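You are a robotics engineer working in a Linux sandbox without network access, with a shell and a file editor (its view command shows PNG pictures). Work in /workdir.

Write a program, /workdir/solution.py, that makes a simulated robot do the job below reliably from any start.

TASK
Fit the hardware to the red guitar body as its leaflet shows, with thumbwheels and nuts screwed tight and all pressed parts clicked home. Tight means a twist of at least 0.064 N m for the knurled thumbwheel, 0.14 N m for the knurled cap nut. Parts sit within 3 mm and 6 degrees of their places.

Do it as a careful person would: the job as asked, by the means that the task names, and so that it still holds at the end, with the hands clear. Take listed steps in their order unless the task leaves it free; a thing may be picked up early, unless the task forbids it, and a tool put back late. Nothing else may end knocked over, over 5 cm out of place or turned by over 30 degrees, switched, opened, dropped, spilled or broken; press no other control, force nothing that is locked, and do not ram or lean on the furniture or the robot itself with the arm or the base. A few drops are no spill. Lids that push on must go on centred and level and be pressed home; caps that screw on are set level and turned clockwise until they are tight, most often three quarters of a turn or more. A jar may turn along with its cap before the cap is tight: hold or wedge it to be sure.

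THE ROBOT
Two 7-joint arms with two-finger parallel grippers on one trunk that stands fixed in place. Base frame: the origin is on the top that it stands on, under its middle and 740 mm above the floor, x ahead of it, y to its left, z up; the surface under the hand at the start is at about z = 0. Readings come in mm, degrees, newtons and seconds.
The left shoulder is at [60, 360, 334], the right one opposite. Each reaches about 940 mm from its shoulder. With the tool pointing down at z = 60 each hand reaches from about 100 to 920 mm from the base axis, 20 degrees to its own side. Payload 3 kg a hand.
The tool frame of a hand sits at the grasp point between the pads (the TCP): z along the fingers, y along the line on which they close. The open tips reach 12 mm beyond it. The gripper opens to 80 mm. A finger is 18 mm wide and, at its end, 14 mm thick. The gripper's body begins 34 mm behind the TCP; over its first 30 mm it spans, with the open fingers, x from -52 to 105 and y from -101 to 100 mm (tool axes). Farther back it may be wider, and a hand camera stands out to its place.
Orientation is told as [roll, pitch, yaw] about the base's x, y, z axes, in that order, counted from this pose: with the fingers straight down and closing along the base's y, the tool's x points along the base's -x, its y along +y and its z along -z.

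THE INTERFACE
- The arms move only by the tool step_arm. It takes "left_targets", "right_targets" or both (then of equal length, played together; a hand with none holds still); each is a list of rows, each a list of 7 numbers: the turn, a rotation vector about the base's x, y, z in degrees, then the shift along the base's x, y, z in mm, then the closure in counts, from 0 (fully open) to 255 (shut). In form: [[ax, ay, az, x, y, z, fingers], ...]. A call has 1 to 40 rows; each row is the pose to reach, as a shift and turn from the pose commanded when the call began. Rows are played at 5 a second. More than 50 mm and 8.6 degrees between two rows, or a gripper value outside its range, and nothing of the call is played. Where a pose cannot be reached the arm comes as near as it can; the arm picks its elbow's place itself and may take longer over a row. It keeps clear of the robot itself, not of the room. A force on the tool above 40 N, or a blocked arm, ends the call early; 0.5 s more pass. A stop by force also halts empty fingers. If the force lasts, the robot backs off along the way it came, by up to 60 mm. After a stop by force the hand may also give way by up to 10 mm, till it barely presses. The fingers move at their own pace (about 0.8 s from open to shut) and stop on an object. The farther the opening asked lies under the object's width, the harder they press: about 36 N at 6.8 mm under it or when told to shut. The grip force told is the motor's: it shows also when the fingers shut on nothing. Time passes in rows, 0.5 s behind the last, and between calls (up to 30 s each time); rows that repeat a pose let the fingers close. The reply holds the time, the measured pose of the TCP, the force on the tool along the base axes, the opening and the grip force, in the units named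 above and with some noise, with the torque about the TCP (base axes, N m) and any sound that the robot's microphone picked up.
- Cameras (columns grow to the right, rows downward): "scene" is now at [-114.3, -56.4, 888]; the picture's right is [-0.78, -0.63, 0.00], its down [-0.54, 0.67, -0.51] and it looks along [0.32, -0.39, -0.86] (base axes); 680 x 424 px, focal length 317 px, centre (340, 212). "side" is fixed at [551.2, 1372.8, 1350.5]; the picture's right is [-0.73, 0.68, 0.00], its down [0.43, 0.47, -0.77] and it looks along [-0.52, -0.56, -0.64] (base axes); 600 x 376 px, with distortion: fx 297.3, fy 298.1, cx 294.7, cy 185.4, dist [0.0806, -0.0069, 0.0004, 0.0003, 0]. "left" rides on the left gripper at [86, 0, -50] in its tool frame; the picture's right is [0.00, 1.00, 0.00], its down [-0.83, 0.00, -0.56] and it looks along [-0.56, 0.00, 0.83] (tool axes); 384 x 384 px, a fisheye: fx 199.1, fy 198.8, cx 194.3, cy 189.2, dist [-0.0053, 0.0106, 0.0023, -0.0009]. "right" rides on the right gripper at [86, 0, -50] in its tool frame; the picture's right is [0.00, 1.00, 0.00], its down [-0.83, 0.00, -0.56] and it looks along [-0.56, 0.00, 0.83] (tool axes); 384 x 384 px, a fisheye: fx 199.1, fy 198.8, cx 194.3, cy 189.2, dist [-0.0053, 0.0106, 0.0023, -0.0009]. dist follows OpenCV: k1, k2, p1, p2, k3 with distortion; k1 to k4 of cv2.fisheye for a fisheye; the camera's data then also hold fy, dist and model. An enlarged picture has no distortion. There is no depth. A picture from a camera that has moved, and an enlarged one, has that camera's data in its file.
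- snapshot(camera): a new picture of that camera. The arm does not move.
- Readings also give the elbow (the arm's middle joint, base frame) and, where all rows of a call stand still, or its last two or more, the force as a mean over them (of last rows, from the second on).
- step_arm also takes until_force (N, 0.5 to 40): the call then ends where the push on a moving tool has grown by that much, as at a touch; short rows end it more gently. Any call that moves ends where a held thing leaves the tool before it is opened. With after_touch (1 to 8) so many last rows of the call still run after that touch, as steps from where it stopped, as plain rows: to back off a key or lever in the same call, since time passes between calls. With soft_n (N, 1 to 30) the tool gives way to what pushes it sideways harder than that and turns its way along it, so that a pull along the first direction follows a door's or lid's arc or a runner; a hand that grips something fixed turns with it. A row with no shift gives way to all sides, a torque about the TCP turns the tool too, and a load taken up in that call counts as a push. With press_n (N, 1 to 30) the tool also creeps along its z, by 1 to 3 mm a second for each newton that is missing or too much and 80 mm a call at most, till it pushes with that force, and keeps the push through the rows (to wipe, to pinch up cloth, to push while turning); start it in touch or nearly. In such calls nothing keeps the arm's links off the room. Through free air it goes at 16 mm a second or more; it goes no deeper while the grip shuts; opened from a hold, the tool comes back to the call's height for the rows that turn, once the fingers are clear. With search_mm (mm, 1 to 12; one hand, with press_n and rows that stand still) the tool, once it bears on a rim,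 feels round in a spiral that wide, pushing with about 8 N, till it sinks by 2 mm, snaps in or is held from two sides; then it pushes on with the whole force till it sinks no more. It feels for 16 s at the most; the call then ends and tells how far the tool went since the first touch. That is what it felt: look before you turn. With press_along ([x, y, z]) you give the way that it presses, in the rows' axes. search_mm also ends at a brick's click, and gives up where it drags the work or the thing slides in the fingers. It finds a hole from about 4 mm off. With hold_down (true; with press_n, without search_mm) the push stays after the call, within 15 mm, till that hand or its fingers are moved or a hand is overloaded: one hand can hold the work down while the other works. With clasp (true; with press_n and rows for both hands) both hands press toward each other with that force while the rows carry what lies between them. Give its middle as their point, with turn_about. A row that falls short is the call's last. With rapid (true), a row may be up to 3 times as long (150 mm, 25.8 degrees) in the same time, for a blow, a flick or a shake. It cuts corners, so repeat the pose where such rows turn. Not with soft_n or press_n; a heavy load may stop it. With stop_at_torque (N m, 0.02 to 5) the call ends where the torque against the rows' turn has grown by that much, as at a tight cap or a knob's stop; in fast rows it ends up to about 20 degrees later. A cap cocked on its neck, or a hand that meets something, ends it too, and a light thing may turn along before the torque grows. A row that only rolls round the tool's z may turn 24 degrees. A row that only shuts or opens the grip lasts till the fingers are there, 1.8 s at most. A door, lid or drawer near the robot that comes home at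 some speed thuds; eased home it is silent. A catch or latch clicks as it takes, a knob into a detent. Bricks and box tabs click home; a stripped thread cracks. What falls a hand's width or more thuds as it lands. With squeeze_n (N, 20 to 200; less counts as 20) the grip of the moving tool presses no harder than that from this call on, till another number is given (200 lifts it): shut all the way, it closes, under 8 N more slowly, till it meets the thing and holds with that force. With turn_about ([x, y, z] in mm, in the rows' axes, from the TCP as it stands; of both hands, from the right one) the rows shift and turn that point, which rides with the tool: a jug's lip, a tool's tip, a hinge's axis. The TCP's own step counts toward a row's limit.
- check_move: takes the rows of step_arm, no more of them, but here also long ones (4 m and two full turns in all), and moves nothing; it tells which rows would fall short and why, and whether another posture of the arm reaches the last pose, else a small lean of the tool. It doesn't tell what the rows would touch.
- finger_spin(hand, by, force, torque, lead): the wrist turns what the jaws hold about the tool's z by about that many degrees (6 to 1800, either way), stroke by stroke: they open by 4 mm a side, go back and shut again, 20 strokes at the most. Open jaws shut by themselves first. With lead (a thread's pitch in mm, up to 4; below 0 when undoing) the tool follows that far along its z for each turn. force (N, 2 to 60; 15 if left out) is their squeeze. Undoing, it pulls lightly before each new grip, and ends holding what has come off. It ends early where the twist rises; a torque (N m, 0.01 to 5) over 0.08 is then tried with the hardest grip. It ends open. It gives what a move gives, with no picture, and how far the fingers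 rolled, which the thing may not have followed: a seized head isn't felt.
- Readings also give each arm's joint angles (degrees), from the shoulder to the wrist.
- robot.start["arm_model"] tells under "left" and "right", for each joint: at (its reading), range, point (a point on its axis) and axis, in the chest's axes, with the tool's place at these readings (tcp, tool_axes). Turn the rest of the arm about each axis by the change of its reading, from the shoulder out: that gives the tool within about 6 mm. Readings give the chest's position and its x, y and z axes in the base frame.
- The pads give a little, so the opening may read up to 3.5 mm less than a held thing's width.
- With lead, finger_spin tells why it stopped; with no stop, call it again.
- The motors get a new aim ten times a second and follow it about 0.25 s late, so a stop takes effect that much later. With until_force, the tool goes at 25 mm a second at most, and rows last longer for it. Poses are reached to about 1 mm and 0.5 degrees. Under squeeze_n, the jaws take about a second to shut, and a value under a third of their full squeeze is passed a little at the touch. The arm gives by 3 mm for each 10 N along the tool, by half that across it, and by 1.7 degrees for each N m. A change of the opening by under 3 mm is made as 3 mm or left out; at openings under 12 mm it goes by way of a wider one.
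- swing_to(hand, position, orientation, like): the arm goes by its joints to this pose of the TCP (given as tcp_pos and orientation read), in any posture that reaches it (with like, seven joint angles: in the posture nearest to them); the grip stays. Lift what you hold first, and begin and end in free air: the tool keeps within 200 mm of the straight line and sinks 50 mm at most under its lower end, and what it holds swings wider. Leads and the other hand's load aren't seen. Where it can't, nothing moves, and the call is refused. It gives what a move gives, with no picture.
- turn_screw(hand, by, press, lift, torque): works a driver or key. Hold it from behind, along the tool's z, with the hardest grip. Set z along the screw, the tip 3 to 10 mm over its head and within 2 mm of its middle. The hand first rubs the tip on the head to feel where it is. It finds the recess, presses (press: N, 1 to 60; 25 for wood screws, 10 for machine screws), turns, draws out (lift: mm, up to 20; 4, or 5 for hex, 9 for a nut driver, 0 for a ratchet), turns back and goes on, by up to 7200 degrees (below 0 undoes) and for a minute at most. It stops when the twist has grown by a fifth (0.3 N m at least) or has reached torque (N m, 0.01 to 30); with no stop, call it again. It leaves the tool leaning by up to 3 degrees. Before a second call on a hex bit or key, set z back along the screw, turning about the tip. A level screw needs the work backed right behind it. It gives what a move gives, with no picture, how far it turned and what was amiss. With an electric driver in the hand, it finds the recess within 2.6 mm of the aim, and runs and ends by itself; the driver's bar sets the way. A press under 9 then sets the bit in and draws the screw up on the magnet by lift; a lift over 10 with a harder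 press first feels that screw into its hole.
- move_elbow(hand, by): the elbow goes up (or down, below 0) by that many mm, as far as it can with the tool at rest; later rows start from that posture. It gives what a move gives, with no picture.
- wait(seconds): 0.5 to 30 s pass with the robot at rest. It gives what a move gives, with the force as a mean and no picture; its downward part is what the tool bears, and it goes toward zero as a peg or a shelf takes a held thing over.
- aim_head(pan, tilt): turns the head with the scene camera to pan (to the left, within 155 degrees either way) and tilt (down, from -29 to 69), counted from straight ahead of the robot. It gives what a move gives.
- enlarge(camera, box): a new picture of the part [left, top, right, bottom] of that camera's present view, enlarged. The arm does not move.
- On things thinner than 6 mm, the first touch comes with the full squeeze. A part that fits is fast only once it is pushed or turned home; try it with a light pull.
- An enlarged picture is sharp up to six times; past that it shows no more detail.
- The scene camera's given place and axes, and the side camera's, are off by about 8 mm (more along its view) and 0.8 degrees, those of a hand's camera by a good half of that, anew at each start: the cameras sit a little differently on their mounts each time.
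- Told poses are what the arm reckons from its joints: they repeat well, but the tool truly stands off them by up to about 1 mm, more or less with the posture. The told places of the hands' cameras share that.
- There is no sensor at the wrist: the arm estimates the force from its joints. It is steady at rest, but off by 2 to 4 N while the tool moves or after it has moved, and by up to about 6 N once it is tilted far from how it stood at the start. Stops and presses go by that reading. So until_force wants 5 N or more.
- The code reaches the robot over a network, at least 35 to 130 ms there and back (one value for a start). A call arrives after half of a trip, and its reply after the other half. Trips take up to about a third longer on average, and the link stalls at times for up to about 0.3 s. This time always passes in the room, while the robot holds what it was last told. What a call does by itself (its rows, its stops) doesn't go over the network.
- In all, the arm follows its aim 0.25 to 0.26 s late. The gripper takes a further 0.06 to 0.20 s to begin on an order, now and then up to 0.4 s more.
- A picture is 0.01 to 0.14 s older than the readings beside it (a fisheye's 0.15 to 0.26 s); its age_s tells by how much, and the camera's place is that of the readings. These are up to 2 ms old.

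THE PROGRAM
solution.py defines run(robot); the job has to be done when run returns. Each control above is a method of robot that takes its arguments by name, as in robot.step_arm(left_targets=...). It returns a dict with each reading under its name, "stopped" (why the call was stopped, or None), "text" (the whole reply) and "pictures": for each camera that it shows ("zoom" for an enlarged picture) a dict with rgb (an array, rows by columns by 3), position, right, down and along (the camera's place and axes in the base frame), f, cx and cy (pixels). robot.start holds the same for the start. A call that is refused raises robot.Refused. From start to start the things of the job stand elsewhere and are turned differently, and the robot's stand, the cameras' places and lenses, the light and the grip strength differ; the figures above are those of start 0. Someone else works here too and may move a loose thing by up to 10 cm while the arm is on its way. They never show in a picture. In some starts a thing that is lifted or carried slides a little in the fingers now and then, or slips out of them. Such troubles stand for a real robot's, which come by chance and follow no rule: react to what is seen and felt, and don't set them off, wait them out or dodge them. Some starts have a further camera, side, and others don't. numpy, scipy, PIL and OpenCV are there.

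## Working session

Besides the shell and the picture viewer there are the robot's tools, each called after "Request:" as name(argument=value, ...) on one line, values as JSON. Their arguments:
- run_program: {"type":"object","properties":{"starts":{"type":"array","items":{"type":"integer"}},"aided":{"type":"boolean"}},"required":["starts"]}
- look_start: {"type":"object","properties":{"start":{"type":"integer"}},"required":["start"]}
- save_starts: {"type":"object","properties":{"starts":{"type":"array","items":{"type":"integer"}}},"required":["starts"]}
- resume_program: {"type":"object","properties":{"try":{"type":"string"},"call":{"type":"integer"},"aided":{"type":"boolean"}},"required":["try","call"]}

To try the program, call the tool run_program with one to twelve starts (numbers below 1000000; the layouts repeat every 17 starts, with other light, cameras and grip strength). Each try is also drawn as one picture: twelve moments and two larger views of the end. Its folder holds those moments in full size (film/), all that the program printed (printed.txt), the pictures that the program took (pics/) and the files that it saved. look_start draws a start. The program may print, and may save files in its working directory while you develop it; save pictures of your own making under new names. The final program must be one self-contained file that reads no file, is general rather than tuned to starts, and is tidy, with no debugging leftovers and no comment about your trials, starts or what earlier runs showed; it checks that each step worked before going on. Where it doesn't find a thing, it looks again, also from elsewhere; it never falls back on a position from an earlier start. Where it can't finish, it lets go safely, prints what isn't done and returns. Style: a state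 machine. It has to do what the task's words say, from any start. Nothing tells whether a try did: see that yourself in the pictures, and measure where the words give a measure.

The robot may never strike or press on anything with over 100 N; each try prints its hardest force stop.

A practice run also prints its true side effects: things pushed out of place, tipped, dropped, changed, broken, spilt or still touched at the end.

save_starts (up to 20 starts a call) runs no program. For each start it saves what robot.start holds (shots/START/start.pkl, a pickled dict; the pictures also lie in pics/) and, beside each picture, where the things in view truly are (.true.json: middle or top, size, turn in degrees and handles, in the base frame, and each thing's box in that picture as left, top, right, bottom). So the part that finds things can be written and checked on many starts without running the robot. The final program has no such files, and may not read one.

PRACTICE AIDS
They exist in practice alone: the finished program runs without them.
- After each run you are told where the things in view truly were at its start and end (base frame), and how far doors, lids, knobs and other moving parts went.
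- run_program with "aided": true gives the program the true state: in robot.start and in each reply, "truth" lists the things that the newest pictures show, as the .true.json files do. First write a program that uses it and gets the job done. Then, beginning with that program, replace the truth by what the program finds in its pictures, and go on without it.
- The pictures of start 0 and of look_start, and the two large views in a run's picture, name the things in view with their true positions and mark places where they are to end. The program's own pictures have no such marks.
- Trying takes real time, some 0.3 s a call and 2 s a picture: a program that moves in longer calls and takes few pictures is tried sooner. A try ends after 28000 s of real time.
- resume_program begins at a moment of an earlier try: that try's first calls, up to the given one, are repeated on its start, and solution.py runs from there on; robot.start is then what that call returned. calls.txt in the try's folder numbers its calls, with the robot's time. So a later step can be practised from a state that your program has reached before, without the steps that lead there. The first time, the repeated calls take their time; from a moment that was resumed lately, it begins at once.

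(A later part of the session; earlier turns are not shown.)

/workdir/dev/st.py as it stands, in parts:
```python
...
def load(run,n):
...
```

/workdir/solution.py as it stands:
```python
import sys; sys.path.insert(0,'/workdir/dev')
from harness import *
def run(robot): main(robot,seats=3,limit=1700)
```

```bash
cd /workdir; ls shots/4 shots/4/pics 2>/dev/null; python3 - <<'E'
import json,glob
seen=set()
for f in sorted(glob.glob('/workdir/shots/*/pics/*.true.json'))+sorted(glob.glob('/workdir/shots/*/*.true.json')):
    d=json.load(open(f))
    for t in (d if isinstance(d,list) else d.get('things',d.get('truth',[]))):
        n=t.get('name')
        if n not in seen: seen.add(n); print(f[9:],json.dumps(t)[:330])
E
grep -n "REFUSED\|check_move" runs/027_start*/tap.txt | head -5 | cut -c1-400; ls runs | grep "027"; sed -n 1,60p runs/027_start*/solution.py | head -90
```

```text
shots/4:
pics
start.pkl

shots/4/pics:
000_left.json
000_left.png
000_left.true.json
000_right.json
000_right.png
000_right.true.json
000_scene.json
000_scene.png
000_scene.true.json
000_side.json
000_side.png
000_side.true.json
shots/0/pics/000_left.true.json {"name": "gold pickup", "centre": [143.0, -46.0, 10.0], "size": [38.0, 70.0, 20.0], "yaw": 72.0, "tilt": 0, "foot_top_z": [0.0, 21.0], "box": [190, -39, 217, -26]}
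shots/0/pics/000_left.true.json {"name": "black pickup", "centre": [213.0, -177.0, 10.0], "size": [38.0, 70.0, 20.0], "yaw": 136.0, "tilt": 0, "foot_top_z": [0.0, 21.0], "box": [106, -32, 161, 12]}
shots/0/pics/000_left.true.json {"name": "preamp battery", "centre": [189.0, -374.0, 9.0], "size": [48.0, 26.0, 17.0], "yaw": 98.0, "tilt": 0, "foot_top_z": [0.0, 17.0], "box": [31, -12, 69, 19]}
shots/0/pics/000_left.true.json {"name": "guitar bridge", "centre": [194.0, -528.0, 8.0], "size": [15.0, 88.0, 15.0], "yaw": 47.0, "tilt": 0, "foot_top_z": [0.0, 15.0], "box": [-5, 6, 22, 48]}
shots/0/pics/000_left.true.json {"name": "gold tailpiece", "centre": [151.0, -675.0, 7.0], "size": [19.0, 102.0, 13.0], "yaw": 139.0, "tilt": 0, "foot_top_z": [0.0, 13.0]}
shots/0/pics/000_left.true.json {"name": "cream pickup ring", "centre": [408.0, -82.0, 18.0], "size": [48.0, 92.0, 7.0], "yaw": -81.0, "tilt": 0, "foot_top_z": [14.0, 21.0], "box": [167, 53, 202, 102]}
shots/0/pics/000_left.true.json {"name": "white pickguard", "centre": [509.0, -106.0, 16.0], "size": [108.0, 55.0, 3.0], "yaw": -81.0, "tilt": 0, "foot_top_z": [14.0, 17.0], "box": [150, 110, 201, 142]}
shots/0/pics/000_left.true.json {"name": "four-pot control panel", "centre": [287.0, -892.0, 15.0], "size": [170.0, 34.0, 30.0], "yaw": 169.0, "tilt": 0, "foot_top_z": [0.0, 30.0]}
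shots/0/pics/000_left.true.json {"name": "black control knob", "centre": [226.0, -633.0, 9.0], "size": [20.0, 20.0, 18.0], "yaw": -38.0, "tilt": 0, "foot_top_z": [0.0, 18.0]}
shots/0/pics/000_left.true.json {"name": "toggle switch", "centre": [410.0, -766.0, 19.0], "size": [32.0, 32.0, 37.0], "yaw": -3.0, "tilt": 0, "foot_top_z": [0.0, 37.0], "box": [-29, 114, -20, 128]}
shots/0/pics/000_left.true.json {"name": "orange switch cap", "centre": [466.0, -819.0, 31.0], "size": [11.0, 11.0, 18.0], "yaw": -91.0, "tilt": 0, "foot_top_z": [22.0, 40.0], "box": [-32, 138, -28, 143]}
shots/0/pics/000_left.true.json {"name": "gold output jack", "centre": [233.0, -723.0, 13.0], "size": [30.0, 30.0, 26.0], "yaw": 173.0, "tilt": 0, "foot_top_z": [0.0, 26.0]}
shots/0/pics/000_left.true.json {"name": "knurled thumbwheel", "centre": [295.0, -751.0, 4.0], "size": [21.0, 21.0, 7.0], "yaw": 135.0, "tilt": 0, "foot_top_z": [0.0, 7.0]}
shots/1/pics/000_left.true.json {"name": "knurled cap nut", "centre": [383.0, -39.0, 8.0], "size": [18.0, 18.0, 15.0], "yaw": 90.0, "tilt": 0, "foot_top_z": [0.0, 15.0], "box": [212, 22, 223, 32]}
027_start12
027_start2
import sys; sys.path.insert(0,'/workdir/dev')
from harness import *
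def run(robot):
    tap=Tap(robot,False); job=Job(tap); R,L=job.arms; job.room.guitar=pose(380,-97 if N==12 else -147,50)
    job.start(); D=[]; sys.stdout=open('log.txt','w',buffering=1)
    def target(r,phi,z,pitch,yaw): return pose(60,-360,yaw=phi)@pose(r,0,z,pitch=pitch)@pose(yaw=yaw)@FINGERS_DOWN
    def probe(A,phi,yaw,pitches,zs,real=()):
        if not A.go(*[target(r,phi,z,pitches[0],yaw) for r,z in((260,150),(230,150),(300,190))]): print('no hover',A.side,phi,yaw); return
        for pitch in pitches:
          for z in zs:
            r0=175 if yaw==180 else 215; rs=r0-np.arange(38)*2.5
            P=[target(r0+40,phi,z+30,pitch,yaw)]+[target(r,phi,z,pitch,yaw) for r in rs]
            rows=[np.r_[turn_between(A.tool,X),X[:3,3]-A.tool[:3,3],A.closure].tolist() for X in P]
            txt=robot.check_move(**{A.side+'_targets':rows})['text']; m=re.search(r'\(row (\d+): ([^;]*); short by ([\d.]+)',txt)
            k=int(m.group(1)) if m else 0
            if k<3: print(A.side,phi,yaw,pitch,z,'--',k,m and m.group(2)); continue
            q=A.joints[None]
            for X in P[:k]: q,ok=A.kinematics.follow(q,X,10)
            D.append((A.side,phi,yaw,pitch,z,P[k-1],q[0],m.group(2),float(m.group(3))))
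            print(A.side,phi,yaw,pitch,z,'r=%.1f'%rs[k-2],m.group(2),m.group(3),q[0].round())
            if (pitch,z) in real:
                H=A.tool; A.move(P[0]); A.move(P[1]); A.move(P[min(k+4,38)],pace=3,until_force=10); A.settle(); print('   real r=%.1f z=%.1f'%(np.linalg.norm(A.tool[:2,3]-(60,-360)),A.tool[2,3]),A.joints.round()); A.move(P[0]); A.move(H)
    if N==12:
        R.travel(np.array([0,-45,0,95,0,90,0],float)); job.arm=L
        for phi in (0,30,60): probe(L,phi,180,(12,0,25,40),(15,28,55),[(12,55),(25,55)] if phi==0 else [])
        probe(L,30,0,(40,25,55),(15,28))
        L.set_gap(0); probe(L,30,180,(12,25,40),(15,28))
    else:
        for phi in (0,-30,-60,30,60,90):
            probe(R,phi,180,(45,38,30,55),(15,28))
            probe(R,phi,0,(45,38,55),(20,))
    pickle.dump(D,open('K.pkl','wb'))
import sys; sys.path.insert(0,'/workdir/dev')
from harness import *
def run(robot):
    tap=Tap(robot,False); job=Job(tap); R,L=job.arms; job.room.guitar=pose(380,-97 if N==12 else -147,50)
    job.start(); D=[]; sys.stdout=open('log.txt','w',buffering=1)
    def target(r,phi,z,pitch,yaw): return pose(60,-360,yaw=phi)@pose(r,0,z,pitch=pitch)@pose(yaw=yaw)@FINGERS_DOWN
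    def probe(A,phi,yaw,pitches,zs,real=()):
        if not A.go(*[target(r,phi,z,pitches[0],yaw) for r,z in((260,150),(230,150),(300,190))]): print('no hover',A.side,phi,yaw); return
        for pitch in pitches:
          for z in zs:
            r0=175 if yaw==180 else 215; rs=r0-np.arange(38)*2.5
            P=[target(r0+40,phi,z+30,pitch,yaw)]+[target(r,phi,z,pitch,yaw) for r in rs]
            rows=[np.r_[turn_between(A.tool,X),X[:3,3]-A.tool[:3,3],A.closure].tolist() for X in P]
            txt=robot.check_move(**{A.side+'_targets':rows})['text']; m=re.search(r'\(row (\d+): ([^;]*); short by ([\d.]+)',txt)
            k=int(m.group(1)) if m else 0
            if k<3: print(A.side,phi,yaw,pitch,z,'--',k,m and m.group(2)); continue
            q=A.joints[None]
            for X in P[:k]: q,ok=A.kinematics.follow(q,X,10)
            D.append((A.side,phi,yaw,pitch,z,P[k-1],q[0],m.group(2),float(m.group(3))))
            print(A.side,phi,yaw,pitch,z,'r=%.1f'%rs[k-2],m.group(2),m.group(3),q[0].round())
            if (pitch,z) in real:
                H=A.tool; A.move(P[0]); A.move(P[1]); A.move(P[min(k+4,38)],pace=3,until_force=10); A.settle(); print('   real r=%.1f z=%.1f'%(np.linalg.norm(A.tool[:2,3]-(60,-360)),A.tool[2,3]),A.joints.round()); A.move(P[0]); A.move(H)
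    if N==12:
        R.travel(np.array([0,-45,0,95,0,90,0],float)); job.arm=L
        for phi in (0,30,60): probe(L,phi,180,(12,0,25,40),(15,28,55),[(12,55),(25,55)] if phi==0 else [])
        probe(L,30,0,(40,25,55),(15,28))
        L.set_gap(0); probe(L,30,180,(12,25,40),(15,28))
    else:
```

```bash
cd /workdir; cat solution.py; wc -l src/*.py; ls; ls dev; ls runs | tail -30
```

```text
import sys; sys.path.insert(0,'/workdir/dev')
from harness import *
def run(robot): main(robot,seats=3,limit=1700)
    74 src/00_head.py
    98 src/10_kin.py
   150 src/20_shape.py
   193 src/25_parts.py
   110 src/30_room.py
   221 src/40_view.py
   136 src/45_search.py
   302 src/50_arm.py
   323 src/60_grasp.py
   578 src/70_job.py
  2185 total
dev
pics
runs
shots
solution.py
src
src_v1
src_v2
src_v3
start0
__pycache__
build.py
common.py
dat.py
drawp.py
ed.py
ef.py
exp.py
fake.py
g.npy
g50.npy
gfit.py
gfit2.py
gfit50.py
grid.py
harness.py
kin.py
lg.sh
lint.py
mech1.py
mktruth.py
mont.py
ortho0.py
par.sh
par2.sh
pfit.py
pins.py
rooms
sl.sh
slides.py
sol.py
sph.py
st.py
t1.py
t10.py
t11.py
t12.py
t13.py
t14.py
t15.py
t16.py
t17.py
t18.py
t19.py
t2.py
t20.py
t21.py
t22.py
t23.py
t24.py
t25.py
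t26.py
t3.py
t4.py
t5.py
t6.py
t7.py
t8.py
t9.py
t_kin.py
tap.py
truth.pkl
truthparts.py
x.py
025_start0
026_start0
027_start12
027_start2
028_start12
029_start14
030_start14
031_start14
032_start0
032_start1
032_start3
032_start5
033_start41
033_start43
033_start44
033_start46
034_start25
034_start49
035_start53
035_start54
035_start55
035_start56
035_start57
035_start58
035_start59
035_start61
035_start62
035_start64
035_start65
035_start66
```

```bash
cd /workdir; cat src/00_head.py src/10_kin.py src/20_shape.py src/25_parts.py
```

```text
"""Fits the hardware to the red guitar body in the order of its leaflet.

Lengths are in mm and angles in degrees. Poses are 4 x 4 matrices in the robot's base frame.
"""
import copy
import itertools
from collections import Counter
from dataclasses import dataclass, field, replace
from enum import Enum
from functools import cache, cached_property

import cv2
import numpy as np
from scipy.optimize import least_squares
from scipy.spatial.transform import Rotation

UP = np.array([0.0, 0.0, 1.0])
FINGERS_DOWN = np.diag([-1.0, 1.0, -1.0, 1.0])


class Setback(Exception):
    """A step did not work; the state machine decides how to go on."""


def pose(x=0.0, y=0.0, z=0.0, yaw=0.0, pitch=0.0, roll=0.0):
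    angles = np.radians((yaw, pitch, roll))
    (a, c, e), (b, d, f) = np.cos(angles).tolist(), np.sin(angles).tolist()
    return np.array([[a * c, a * d * f - b * e, a * d * e + b * f, x], [b * c, b * d * f + a * e, b * d * e - a * f, y],
                     [-d, c * f, c * e, z], [0, 0, 0, 1]])


def twist(v):
    """The pose given by a shift and a rotation vector."""
    T = np.eye(4)
    T[:3, :3] = cv2.Rodrigues(np.radians(np.asarray(v[3:], float)))[0]
    T[:3, 3] = v[:3]
    return T


def inverse(T):
    return np.linalg.inv(T)


def carry(T, points):
    """Points of a frame, seen from outside it; T may be a stack of poses."""
    return points @ np.swapaxes(T[..., :3, :3], -1, -2) + (T[..., None, :3, 3] if T.ndim > 2 else T[:3, 3])


def raised(T, height):
    return pose(z=height) @ T


def heading(T):
    return np.degrees(np.arctan2(T[1, 0], T[0, 0]))


def lean(T):
    return np.degrees(np.arccos(np.clip(T[2, 2], -1, 1)))


def turn_between(A, B):
    return Rotation.from_matrix(B[:3, :3] @ A[:3, :3].T).as_rotvec(degrees=True)


def apart(A, B):
    return np.linalg.norm(A[:2, 3] - B[:2, 3])


def unit(v):
    return v / np.maximum(np.linalg.norm(v, axis=-1, keepdims=True), 1e-9)


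def dot(a, b):
    return (a * b).sum(-1)


# ---------------------------------------------------------------------------------- kinematics

class Kinematics:
    """One arm as a chain of links; joint angles are given as the robot reads them."""

    LINKS = ((0, 0, 0), (0, 0, -90), (0, 316, 90), (82.5, 0, 90), (-82.5, 384, -90), (0, 0, 90), (88, 0, 90))
    TOOL = pose(z=207, yaw=135)
    SIGNS = {"right": (1, 1, 1, -1, 1, -1, 1), "left": (-1, 1, -1, -1, -1, -1, -1)}
    OFFSET = np.array((0, 0, 0, 0, 0, 180, 45))
    # Balls that cover the arm: link, centre in that link's frame, radius.
    BALLS = np.array([
        (0, 0, 0, -284, 85), (0, -70, 0, -284, 85), (0, 0, 0, -214, 70), (1, 0, 0, -164, 60), (1, 0, -20, -104, 60),
        (1, 0, -55, -44, 60), (1, 0, -72, 0, 62), (2, 0, 0, 72, 62), (2, 0, 0, 0, 60), (2, 0, -51, 50, 60),
        (2, 0, -106, 20, 60), (2, 0, -166, 0, 60), (3, 0, 0, -90, 60), (3, 40, 25, -45, 60), (3, 82, 55, 0, 62),
        (4, 0, 0, 55, 62), (4, 0, 0, 0, 60), (4, -42, 45, 25, 60), (4, -82, 90, 0, 60), (5, 0, 0, -234, 58),
        (5, 0, 30, -184, 50), (5, 0, 75, -134, 35), (5, 0, 85, -79, 38), (5, 0, 80, 0, 55), (5, 0, 35, 0, 52),
        (6, 0, 0, 5, 52), (6, 44, 14, 0, 52), (6, 88, 39, 0, 50), (6, 88, -11, 0, 50), (7, 0, 0, 76, 46)], float)

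    def __init__(self, start, side):
        model = start["arm_model"][side]
        chest = np.eye(4)
        chest[:3, :3], chest[:3, 3] = np.transpose(start["chest axes"]), start["chest position"]
        self.shoulder = chest @ pose(*model["point"][0])
        self.low, self.high = np.transpose(model["range"])
        self.sign = np.array(self.SIGNS[side])
        self.links = [pose(roll=roll) @ pose(x=a, z=d) for a, d, roll in self.LINKS]

    def frames(self, q):
        """The frames of the foot, the seven links and the tool for each row of joint angles."""
        angle = np.radians(np.atleast_2d(q) * self.sign + self.OFFSET)
        turns = np.tile(np.eye(4), (*angle.shape, 1, 1))
        turns[..., 0, 0] = turns[..., 1, 1] = np.cos(angle)
        turns[..., 1, 0], turns[..., 0, 1] = np.sin(angle), -np.sin(angle)
        chain = [np.tile(self.shoulder, (len(angle), 1, 1))]
        for joint, link in enumerate(self.links):
            chain.append(chain[-1] @ link @ turns[:, joint])
        return np.stack(chain + [chain[-1] @ self.TOOL], 1)

    def balls(self, frames):
        T = frames[:, self.BALLS[:, 0].astype(int)]
        return np.einsum("nkij,kj->nki", T[..., :3, :3], self.BALLS[:, 1:4]) + T[..., :3, 3]

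    def room_to_limits(self, q):
        return np.minimum(q - self.low, self.high - q).min(-1)

    def reach(self, tools):
        """Roughly how far each of a stack of tool poses lies within the arm's reach, both near and far."""
        to_shoulder = self.shoulder[:3, 3] - (tools @ inverse(self.TOOL))[:, :3, 3]
        square = dot(to_shoulder, to_shoulder) + 88 ** 2
        across = np.linalg.norm(np.cross(to_shoulder, tools[:, :3, 2]), axis=1)
        beside = np.linalg.norm(to_shoulder[:, :2], axis=1) - np.interp(to_shoulder[:, 2], (40, 110), (272, 200))
        return np.min([708 - np.sqrt(square - 176 * across), np.sqrt(square - 140 * across) - 205, beside / 4], 0)

    def postures(self, T, step=2.0):
        """All postures that reach a tool pose, sampled along the last joint."""
        flange = inverse(self.shoulder) @ T @ inverse(self.TOOL)
        x7, y7, z7, origin = flange[:3].T
        last = np.arange(self.low[6], self.high[6], step)
        a7 = np.radians(np.tile(last, 4) * self.sign[6] + self.OFFSET[6])[:, None]
        wrist_way, shoulder_way = np.repeat([[1, 1, -1, -1], [1, -1, 1, -1]], len(last), 1)
        x6, z6 = np.cos(a7) * x7 - np.sin(a7) * y7, np.sin(a7) * x7 + np.cos(a7) * y7
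        back = 88 * x6 - origin
        upper, fore = np.hypot(316, 82.5), np.hypot(384, 82.5)
        with np.errstate(invalid="ignore"):
            inner = np.arccos((upper ** 2 + fore ** 2 - dot(back, back)) / (2 * upper * fore))
            a4 = inner - np.pi - np.arctan(82.5 / 316) - np.arctan(82.5 / 384)
            c, s = np.cos(a4)[:, None], np.sin(a4)[:, None]
            across, along = 82.5 - 82.5 * c - 316 * s, 82.5 * s - 316 * c - 384
            u, v = dot(back, x6), -back @ z7
            a6 = np.arctan2(u, v) + wrist_way * np.arccos(along[:, 0] / np.hypot(u, v))
            z5 = np.sin(a6)[:, None] * x6 - np.cos(a6)[:, None] * z7
            x5 = np.cos(a6)[:, None] * x6 + np.sin(a6)[:, None] * z7
            x4 = (back - along * z5) / across
            a5 = np.arctan2(-dot(x5, np.cross(x4, z5)), dot(x5, x4))
            x3, z3 = c * x4 - s * z5, s * x4 + c * z5
            a2 = shoulder_way * np.arccos(np.clip(z3[:, 2], -1, 1))
            a1 = np.arctan2(shoulder_way * z3[:, 1], shoulder_way * z3[:, 0])
            x2 = np.c_[np.cos(a1) * np.cos(a2), np.sin(a1) * np.cos(a2), -np.sin(a2)]
            a3 = np.arctan2(x3[:, 1] * np.cos(a1) - x3[:, 0] * np.sin(a1), dot(x3, x2))
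            q = (np.degrees(np.c_[a1, a2, a3, a4, a5, a6, a7]) - self.OFFSET) * self.sign
            middle = (self.low + self.high) / 2
            q = (q - middle + 180) % 360 - 180 + middle
            return q[self.room_to_limits(q) > 2]

    def follow(self, q, T, rounds=6):
        """The postures that the arm comes to when it moves its tool to T by the least joint travel."""
        q = np.array(q, float)
        for _ in range(rounds):
            frames = self.frames(q)
            tool, axes = frames[:, -1], frames[:, 1:8, :3, 2] * self.sign[:, None]
            miss = np.c_[(T[:3, 3] - tool[:, :3, 3]) / 200,
                         Rotation.from_matrix(T[:3, :3] @ np.swapaxes(tool[:, :3, :3], 1, 2)).as_rotvec()]
            J = np.concatenate([np.cross(axes, tool[:, None, :3, 3] - frames[:, 1:8, :3, 3]) / 200, axes], 2)
            step = (J @ np.linalg.solve(np.swapaxes(J, 1, 2) @ J + 1e-4 * np.eye(6), miss[..., None]))[..., 0]
            q += np.degrees(step * np.minimum(1, 0.2 / np.abs(step).max(1, keepdims=True).clip(1e-9)))
        return q, np.linalg.norm(miss, axis=1) * 200 < 1


# ---------------------------------------------------------------------------------- shapes

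@dataclass
class Block:
    """An upright prism over a rectangle with rounded corners. With foot == top it is a flat outline."""
    x: float
    y: float
    length: float
    width: float
    corner: float
    foot: float
    top: float

    def outline(self, spacing=2.0):
        """Points round the block and their outward normals."""
        a, b, r = self.length / 2 - self.corner, self.width / 2 - self.corner, self.corner
        points, normals = [], []
        for quarter in range(4):
            turn = pose(yaw=90 * quarter)[:2, :2]
            count = max(0, int(2 * b / spacing))
            side = np.c_[np.full(count, a + r), (2 * (np.arange(count) + 0.5) / max(count, 1) - 1) * b]
            steps = max(3, int(np.pi * r / 2 / spacing)) if r else 0
            angle = (np.arange(steps) + 0.5) * np.pi / 2 / max(steps, 1)
            arc = np.c_[np.cos(angle), np.sin(angle)]
            points.append(np.r_[side, arc * r + (a, b)] @ turn.T)
            normals.append(np.r_[np.tile((1, 0), (count, 1)), arc] @ turn.T)
            a, b = b, a
        return np.vstack(points) + (self.x, self.y), np.vstack(normals)

    def distance(self, points):
        """Distance from the outline, seen from above; below zero inside it."""
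        dx = np.abs(points[..., 0] - self.x) - (self.length / 2 - self.corner)
        dy = np.abs(points[..., 1] - self.y) - (self.width / 2 - self.corner)
        return np.hypot(np.maximum(dx, 0), np.maximum(dy, 0)) + np.minimum(np.maximum(dx, dy), 0) - self.corner

    def tangent_points(self, eye):
        """Where the block's upright sides turn away from an eye."""
        rim, _ = self.outline(0.4)
        middle = np.array([self.x, self.y]) - eye[:2]
        if self.distance(eye) < 20:
            return []
        sideways = unit(rim - eye[:2]) @ (middle[::-1] * (-1, 1))
        return rim[[sideways.argmin(), sideways.argmax()]]

    def holds(self, points):
        return (self.distance(points) < -0.2) & (points[..., 2] > self.foot) & (points[..., 2] < self.top - 0.2)


@dataclass
class Plate(Block):
    """A block with a free outline, given counterclockwise."""
    corners: tuple = ()

    def outline(self, spacing=2.0):
        points, normals = [], []
        for a, b in zip(self.corners, np.roll(self.corners, -1, 0)):
            count = max(1, round(np.linalg.norm(b - a) / spacing))
            points.append(a + (np.arange(count)[:, None] + 0.5) / count * (b - a))
            normals.append(np.tile(unit(b - a)[::-1] * (1, -1), (count, 1)))
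        return np.vstack(points), np.vstack(normals)


def disc(x, y, diameter, foot, top=None):
    return Block(x, y, diameter, diameter, diameter / 2, foot, foot if top is None else top)


def patch(x, y, length, width, z):
    return Block(x, y, length, width, 0, z, z)


def at_height(points, z):
    return np.c_[points, np.full(len(points), float(z))]


def box_skin(low, high, spacing):
    """Points on the faces of a box."""
    axes = [np.linspace(a, b, int(np.ceil((b - a) / spacing)) + 1) for a, b in zip(low, high)]
    points = np.stack(np.meshgrid(*axes), -1).reshape(-1, 3)
    return points[((points == low) | (points == high)).any(1)]


def hand_boxes(gap):
    """The gripper's body, its camera and, last, its fingers, as boxes in the tool frame."""
    boxes = [((-14, -93, -40), (14, 93, -34)), ((-20, -102, -160), (20, 102, -40)), ((-32, -45, -115), (32, 45, -75)),
             ((-52, -18, -90), (-20, 18, -45)), ((20, -14, -100), (105, 14, -58)), ((72, -14, -85), (95, 14, -48.7))]
    for half_width, inner, outer, back, front in ((9, 0, 14.5, -6, 12), (9, 8, 20, -14, -6), (10, 10, 27, -34, -14)):
        boxes.append(((-half_width, gap / 2 + inner, back), (half_width, gap / 2 + outer, front)))
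        boxes.append(((-half_width, -gap / 2 - outer, back), (half_width, -gap / 2 - inner, front)))
    return np.array(boxes, float)


@cache
def hand_skin():
    """Points on one shut finger, and on those faces of the hand and the wrist that may meet something."""
    boxes = hand_boxes(0)
    body = [box_skin(np.maximum(low, (-200, -200, high[2] - 25)), high, 13) for low, high in boxes[:-6]]
    wrist = [at_height(disc(0, 0, 100, 0).outline(15)[0], z) for z in (-110, -160, -210)]
    return np.vstack([box_skin(low, high, 6.1) for low, high in boxes[-6::2]]), np.vstack(body + wrist)


@dataclass
class Shape:
    """A rigid thing: solid blocks, and marks (holes, dots) on them. Its origin lies under its middle."""
    blocks: list
    marks: list = field(default_factory=list)

    def __post_init__(self):
        self.outlines = [(block, *block.outline(max(1.0, min(block.length, block.width, 30) / 12)))
                         for block in self.blocks + self.marks]

    def hides(self, points, eye):
        rays = points[:, None] + np.geomspace(0.6, 90, 30)[:, None] * unit(eye - points)[:, None]
        return np.any([block.holds(rays).any(1) for block in self.blocks] or [np.zeros(len(points))], 0)

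    def edges(self, eye):
        """Points and tangents of the edges that an eye sees, all in the shape's own frame."""
        points, tangents = [], []
        for block, rim, normals in self.outlines:
            along = at_height(normals[:, ::-1] * (-1, 1), 0)
            points.append(at_height(rim, block.top))
            tangents.append(along)
            if block.top > block.foot:
                facing = dot(eye[:2] - rim, normals) > 0
                points.append(at_height(rim[facing], block.foot))
                tangents.append(along[facing])
                if block.corner > 3 and block.top - block.foot > 3:
                    for spot in block.tangent_points(eye):
                        points.append(np.array([(*spot, z) for z in np.arange(block.foot + 1, block.top - 0.9, 1.2)]))
                        tangents.append(np.tile(UP, (len(points[-1]), 1)))
        points, tangents = np.vstack(points), np.vstack(tangents)
        hidden = self.hides(points, eye)
        return points[~hidden], tangents[~hidden]


@dataclass
class Assembly:
    """Shapes that stand on a common floor, and screens that may hide them, each with its pose."""
    members: list
    screens: list

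    def edges(self, eye):
        found = [(T, *shape.edges(carry(inverse(T), eye))) for shape, T in self.members]
        points = np.vstack([carry(T, points) for T, points, _ in found])
        tangents = np.vstack([tangents @ T[:3, :3].T for T, _, tangents in found])
        shown = points[:, 2] > -0.1
        for shape, T in self.members + self.screens:
            shown[shown] = ~shape.hides(carry(inverse(T), points[shown]), carry(inverse(T), eye))
        return points[shown], tangents[shown]


# ---------------------------------------------------------------------------------- the kit

# The guitar's frame lies on its top, in the middle of the bridge pickup's cavity, with y toward the neck.
GUITAR_TOP = 50.0
GUITAR_OUTLINE = np.array([
    (-122, -150), (-94, -163), (-52, -174), (-8, -179), (48, -176), (106, -156), (120, -145), (141, -120), (151, -88),
    (150, -56), (138, -20), (111, 24), (105, 49), (105, 77), (117, 112), (122, 140), (123, 164), (112, 198), (99, 219), (83, 226),
    (67, 221), (59, 202), (56, 176), (44, 164), (36, 178), (28, 184), (-28, 184), (-36, 176), (-43, 152), (-52, 147),
    (-60, 150), (-76, 171), (-88, 180), (-100, 178), (-114, 162), (-121, 130), (-111, 62), (-112, 36), (-120, 10),
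    (-144, -34), (-152, -74), (-145, -115)], float)
GUITAR_CAVITIES = [patch(0, 0, 71.4, 39.4, 0), patch(0, 88, 71.4, 39.4, 0), patch(-78, 78, 27.9, 49.9, 0),
                   patch(-92, -66, 26.9, 141.6, 0), disc(88, 147, 17.4, 0), disc(-42, -142.8, 14.3, 0)]
GUITAR_FIXTURES = Shape(
    [block for x in (-1, 1) for block in (disc(37 * x, -44, 11, 0, 3.2), disc(37 * x, -44, 4, 3.2, 21),
                                          disc(41 * x, -90, 6, 0, 23.3), disc(41 * x, 0, 3, 0, 5.6),
                                          disc(41 * x, 88, 3, 0, 5.6), disc(-92, -66 + 78.5 * x, 3, 0, 3.5))]
    + [block for x, y in ((-65.7, 120), (-64.9, 39)) for block in (disc(x, y, 13, 0, 5), disc(x, y, 3.5, 5, 10))]
    + [disc(x, y, 20.5, -50, -21.5) for x, y in ((-122, 54), (117, 63), (0, -195), (0, 198))])
GUARD_OUTLINE = (
    (51.3, 17.9), (48.9, 22.1), (45.3, 25.1), (41.2, 26.9), (34.9, 27.8), (26.5, 27.1), (3.5, 23.5), (-22.1, 21.9),
    (-29.3, 20.8), (-35.7, 18.7), (-40.9, 15.2), (-44.5, 10.9), (-47.3, 6.2), (-49.8, 0.6), (-51.9, -6.2),
    (-53.4, -12.8), (-53.3, -17.5), (-51.6, -21.1), (-47.9, -23.6), (-40.4, -25.3), (-30, -25.9), (3.7, -25.3),
    (33.2, -27.7), (42, -27.2), (47.8, -25.2), (52.2, -20.1), (54.3, -12.8), (54.7, -5.1), (54.4, 3.2), (53, 12.7))
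POTS = (-57, -19, 19, 57)
SADDLES = np.arange(-2.5, 3)


@dataclass
class Grip:
    """Two faces of a part that the pads can take, `width` apart; on a round part their `length` is 0.

    To fit the part, the fingertips go to the height `tips`, up to `near` mm from the faces' middle.
    A grip without that height serves only to move the part.
    """
    width: float
    length: float
    foot: float
    top: float
    tips: float = None
    near: float = 0.0
    frame: np.ndarray = field(default_factory=pose)

    @cached_property
    def face(self):
        """Points midway between the two faces."""
        return np.array([(x, 0, z) for x in np.linspace(-0.5, 0.5, 1 + int(self.length / 3)) * self.length
                         for z in np.linspace(self.foot, self.top, 5)])


# Colours as they differ from the mat's, on the scale of View.tones: lightness, red over green, green over blue.
STEEL, BLACK, GOLD, CREAM = (0.5, 0.21, -0.05), (-0.4, 0.16, -0.08), (0.1, 0.38, 0.56), (0.5, 0.23, 0.02)
WHITE, NAVY, ORANGE, GLARE = (0.7, 0.2, -0.12), (-0.2, 0.02, -0.28), (-0.1, 0.63, 0.84), (0.6, 0.15, 0.1)


@dataclass(eq=False)
class Kind:
    """A kind of part. It looks the same after each turn by `symmetry` degrees; 0 stands for a round part.

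    It is laid out at the height `rest`. A fingertip can drag it by its `crown`.
    """
    name: str
    colour: tuple
    shape: Shape
    symmetry: int
    grips: list
    rest: float = 0.0
    crown: Block = None

    def turns(self, step=10):
        return range(0, 360, self.symmetry or step)

    @property
    def height(self):
        return max(block.top for block in self.shape.blocks + self.shape.marks)

    @property
    def body(self):
        return max(self.shape.blocks, key=lambda block: block.length * block.width)

    @cached_property
    def probes(self):
        """Points on the part that have its colour."""
        rim, normals = self.body.outline()
        return at_height(rim - min(2.2, self.body.width / 12) * normals, self.body.top)

    @cached_property
    def rim(self):
        return self.body.outline(1)

    @property
    def radius(self):
        return self.body.length / 2

    def skin(self, spacing, levels=2):
        """Points round the part's body, at several heights."""
        return np.vstack([at_height(self.body.outline(spacing)[0], z) for z in np.linspace(0, self.height, levels)])

    def distance(self, points):
        """Room to the side of the part or, counted threefold, above it."""
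        return np.maximum(self.body.distance(points), 3 * (points[..., 2] - self.height))


def holes(spacing, diameter, z, y=0.0):
    return [disc(side * spacing / 2, y, diameter, z) for side in (-1, 1)]


def pickup(name, colour):
    poles = [disc(x, y, 4.6, 20.6) for x in (-25, 25) for y in (-9, 9)]
    return Kind(name, colour, Shape([Block(0, 0, 70, 38, 2, 0, 19.6)], poles), 180,
                [Grip(38, 66, 0, 19.6, 13.5, 10), Grip(70, 34, 0, 19.6, frame=pose(yaw=90))], crown=patch(0, 0, 68, 36, 19.6))


TAILPIECE = Kind("tailpiece", GOLD, Shape([Block(0, 0, 102, 19.2, 9.6, 0, 13)], holes(82, 6.5, 13)), 180,
                 [Grip(19, 82, 0, 13, 2, 12)], crown=patch(0, 0, 94, 17, 13))
THUMBWHEEL = Kind("thumbwheel", STEEL, Shape([disc(0, 0, 21, 0, 7)], [disc(0, 0, 5.4, 7)]), 0, [Grip(21, 0, 0, 7, 1.5)])
BRIDGE = Kind("bridge", STEEL, Shape(
    [Block(0, 0, 88.4, 15.2, 7.6, 0, 11)] + [Block(10.4 * k, -0.7 * k, 8.5, 4, 0, 14.4, 14.5) for k in SADDLES],
    holes(74, 4.7, 11) + [patch(10.4 * k, 0, 9.2, 11.5, 11) for k in SADDLES]), 180,
    [Grip(15, 73, 0, 11, 2, 9)], crown=patch(0, 0, 82, 13, 11))
CAP_NUT = Kind("cap nut", GOLD, Shape([disc(0, 0, 17.4, 0, 13.4)]), 0, [Grip(17.5, 0, 0, 13, 3)])
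BATTERY = Kind("battery", NAVY, Shape([Block(-1.75, 0, 45, 26, 2, 0, 16.6)], [patch(13.35, 0, 10.8, 22.6, 17)]), 360,
               [Grip(26.5, 42, 0, 17, 11, 6), Grip(48.5, 25, 0, 17, frame=pose(yaw=90))], crown=patch(-2, 0, 43, 24, 17))
BLACK_PICKUP, GOLD_PICKUP = pickup("black pickup", BLACK), pickup("gold pickup", GOLD)
PICKGUARD = Kind("pickguard", WHITE,
                 Shape([Plate(0, 0, 106, 50, 15, 0, 3, np.array(GUARD_OUTLINE))], holes(81, 4.3, 3, -13)), 360,
                 [Grip(48, 6, -3, 3, -2.5, frame=pose(-16, -1.7, yaw=2))], rest=14)
RING = Kind("pickup ring", CREAM,
            Shape([Block(0, 0, 92, 48, 3, 0, 7)], holes(82, 3.7, 7) + [patch(0, 0, 71.5, 39.4, 7)]), 180,
            [Grip(4.3, 20, 0, 7, 3, frame=pose(y=side * 21.85)) for side in (1, -1)], rest=14)
SWITCH = Kind("toggle switch", CREAM,
              Shape([disc(0, 0, 16, 0, 14), disc(0, 0, 32, 14, 16), disc(0, 0, 15, 16, 25), disc(0, 0, 4, 25, 36)]), 0,
              [Grip(15.5, 0, 16, 25, 17), Grip(4, 0, 25, 36)])
JACK = Kind("output jack", GOLD,
            Shape([disc(0, 0, 13, 0, 14), disc(0, 0, 30, 14, 16), disc(0, 0, 15.7, 16, 25.2)], [disc(0, 0, 5.6, 25.2)]), 0,
            [Grip(16, 0, 16, 25.2, 17)])
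PANEL = Kind("control panel", STEEL, Shape(
    [Block(0, 0, 170.6, 34.4, 17.2, 12, 14.2)] + [block for x in POTS for block in (
        disc(x, 0, 23, 0, 12), disc(x, 0, 11.5, 14.2, 16.7), disc(x, 0, 5.3, 16.7, 29.5))], holes(157, 3.4, 14.2)), 180,
    [Grip(43.3, 0, 16.7, 29.5, 17.5, frame=pose(yaw=90)), Grip(34, 90, 4, 14.2)])
SWITCH_CAP = Kind("switch cap", ORANGE, Shape([disc(0, 0, 10.7, 0, 12.5)], [disc(0, 0, 5, 18)]), 0,
                  [Grip(10.7, 0, 0, 12.5, 4)], rest=22)
KNOB = Kind("knob", BLACK, Shape([disc(0, 0, 19.6, 0, 14)], [disc(0, 0, 12.2, 18.2)]), 0, [Grip(20, 0, 0, 15, 4)],
            crown=disc(0, 0, 12.2, 18.2))


@dataclass(eq=False)
class Part:
    """A part that has been seen, with its pose in the base frame. It is `sighted` once it was seen from close above."""
    kind: Kind
    pose: np.ndarray
    score: float = 0.0
    sighted: bool = False
    fitted: bool = False
    tries: int = 0


@dataclass(eq=False)
class Seat:
    """A part's place in the guitar's frame, and how the part goes in.

    Counted from the seated height, the part meets its posts or its hole at `entry` and first rests at `catch`.
    It is screwed down to `torque`, or it snaps home under the fingertips at `press`: their x, y, yaw and opening.
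    """
    step: int
    kind: Kind
    pose: np.ndarray
    entry: float
    catch: float = 0.0
    torque: float = 0.0
    press: tuple = None
    done: bool = False


def leaflet():
    """The seats in the order of the leaflet's steps."""
    middle = (0, 0, 0, 0)
    return [Seat(2, TAILPIECE, pose(0, -90), 23.3),
            *(Seat(2, THUMBWHEEL, pose(x, -44, 3.2), 17.8, 3.3, torque=0.09) for x in (37, -37)),
            Seat(3, BRIDGE, pose(0, -44, 10.2), 10.8),
            *(Seat(3, CAP_NUT, pose(x, -90, 13), 10.3, 6.4, torque=0.19) for x in (41, -41)),
            Seat(4, BATTERY, pose(-78, 78, -15.6, yaw=-90), 15.6, 5.3),
            Seat(4, BLACK_PICKUP, pose(0, 0, -11), 11),
            Seat(4, GOLD_PICKUP, pose(0, 88, -11), 11),
            Seat(5, PICKGUARD, pose(-78.3, 79.4, 5, yaw=90.55), 5, 1.8, press=(0, -13, 90, 74)),
            Seat(5, RING, pose(0, 0), 8.6, 5.8, press=(0, 0, 90, 74)),
            Seat(5, RING, pose(0, 88), 8.6, 5.8, press=(0, 0, 90, 74)),
            Seat(6, SWITCH, pose(88, 147, -14), 14, 1.5, press=middle),
            Seat(6, JACK, pose(-42, -142.8, -14), 14, 1.5, press=middle),
            Seat(6, PANEL, pose(-92, -66, -12, yaw=90), 12, 1.2, press=(0, 0, 90, 30)),
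            Seat(7, SWITCH_CAP, pose(88, 147, 11), 12, 2, press=middle),
            *(Seat(7, KNOB, pose(-92, -66 + y, 4.7), 12.8, 1.6, press=middle) for y in POTS)]
```

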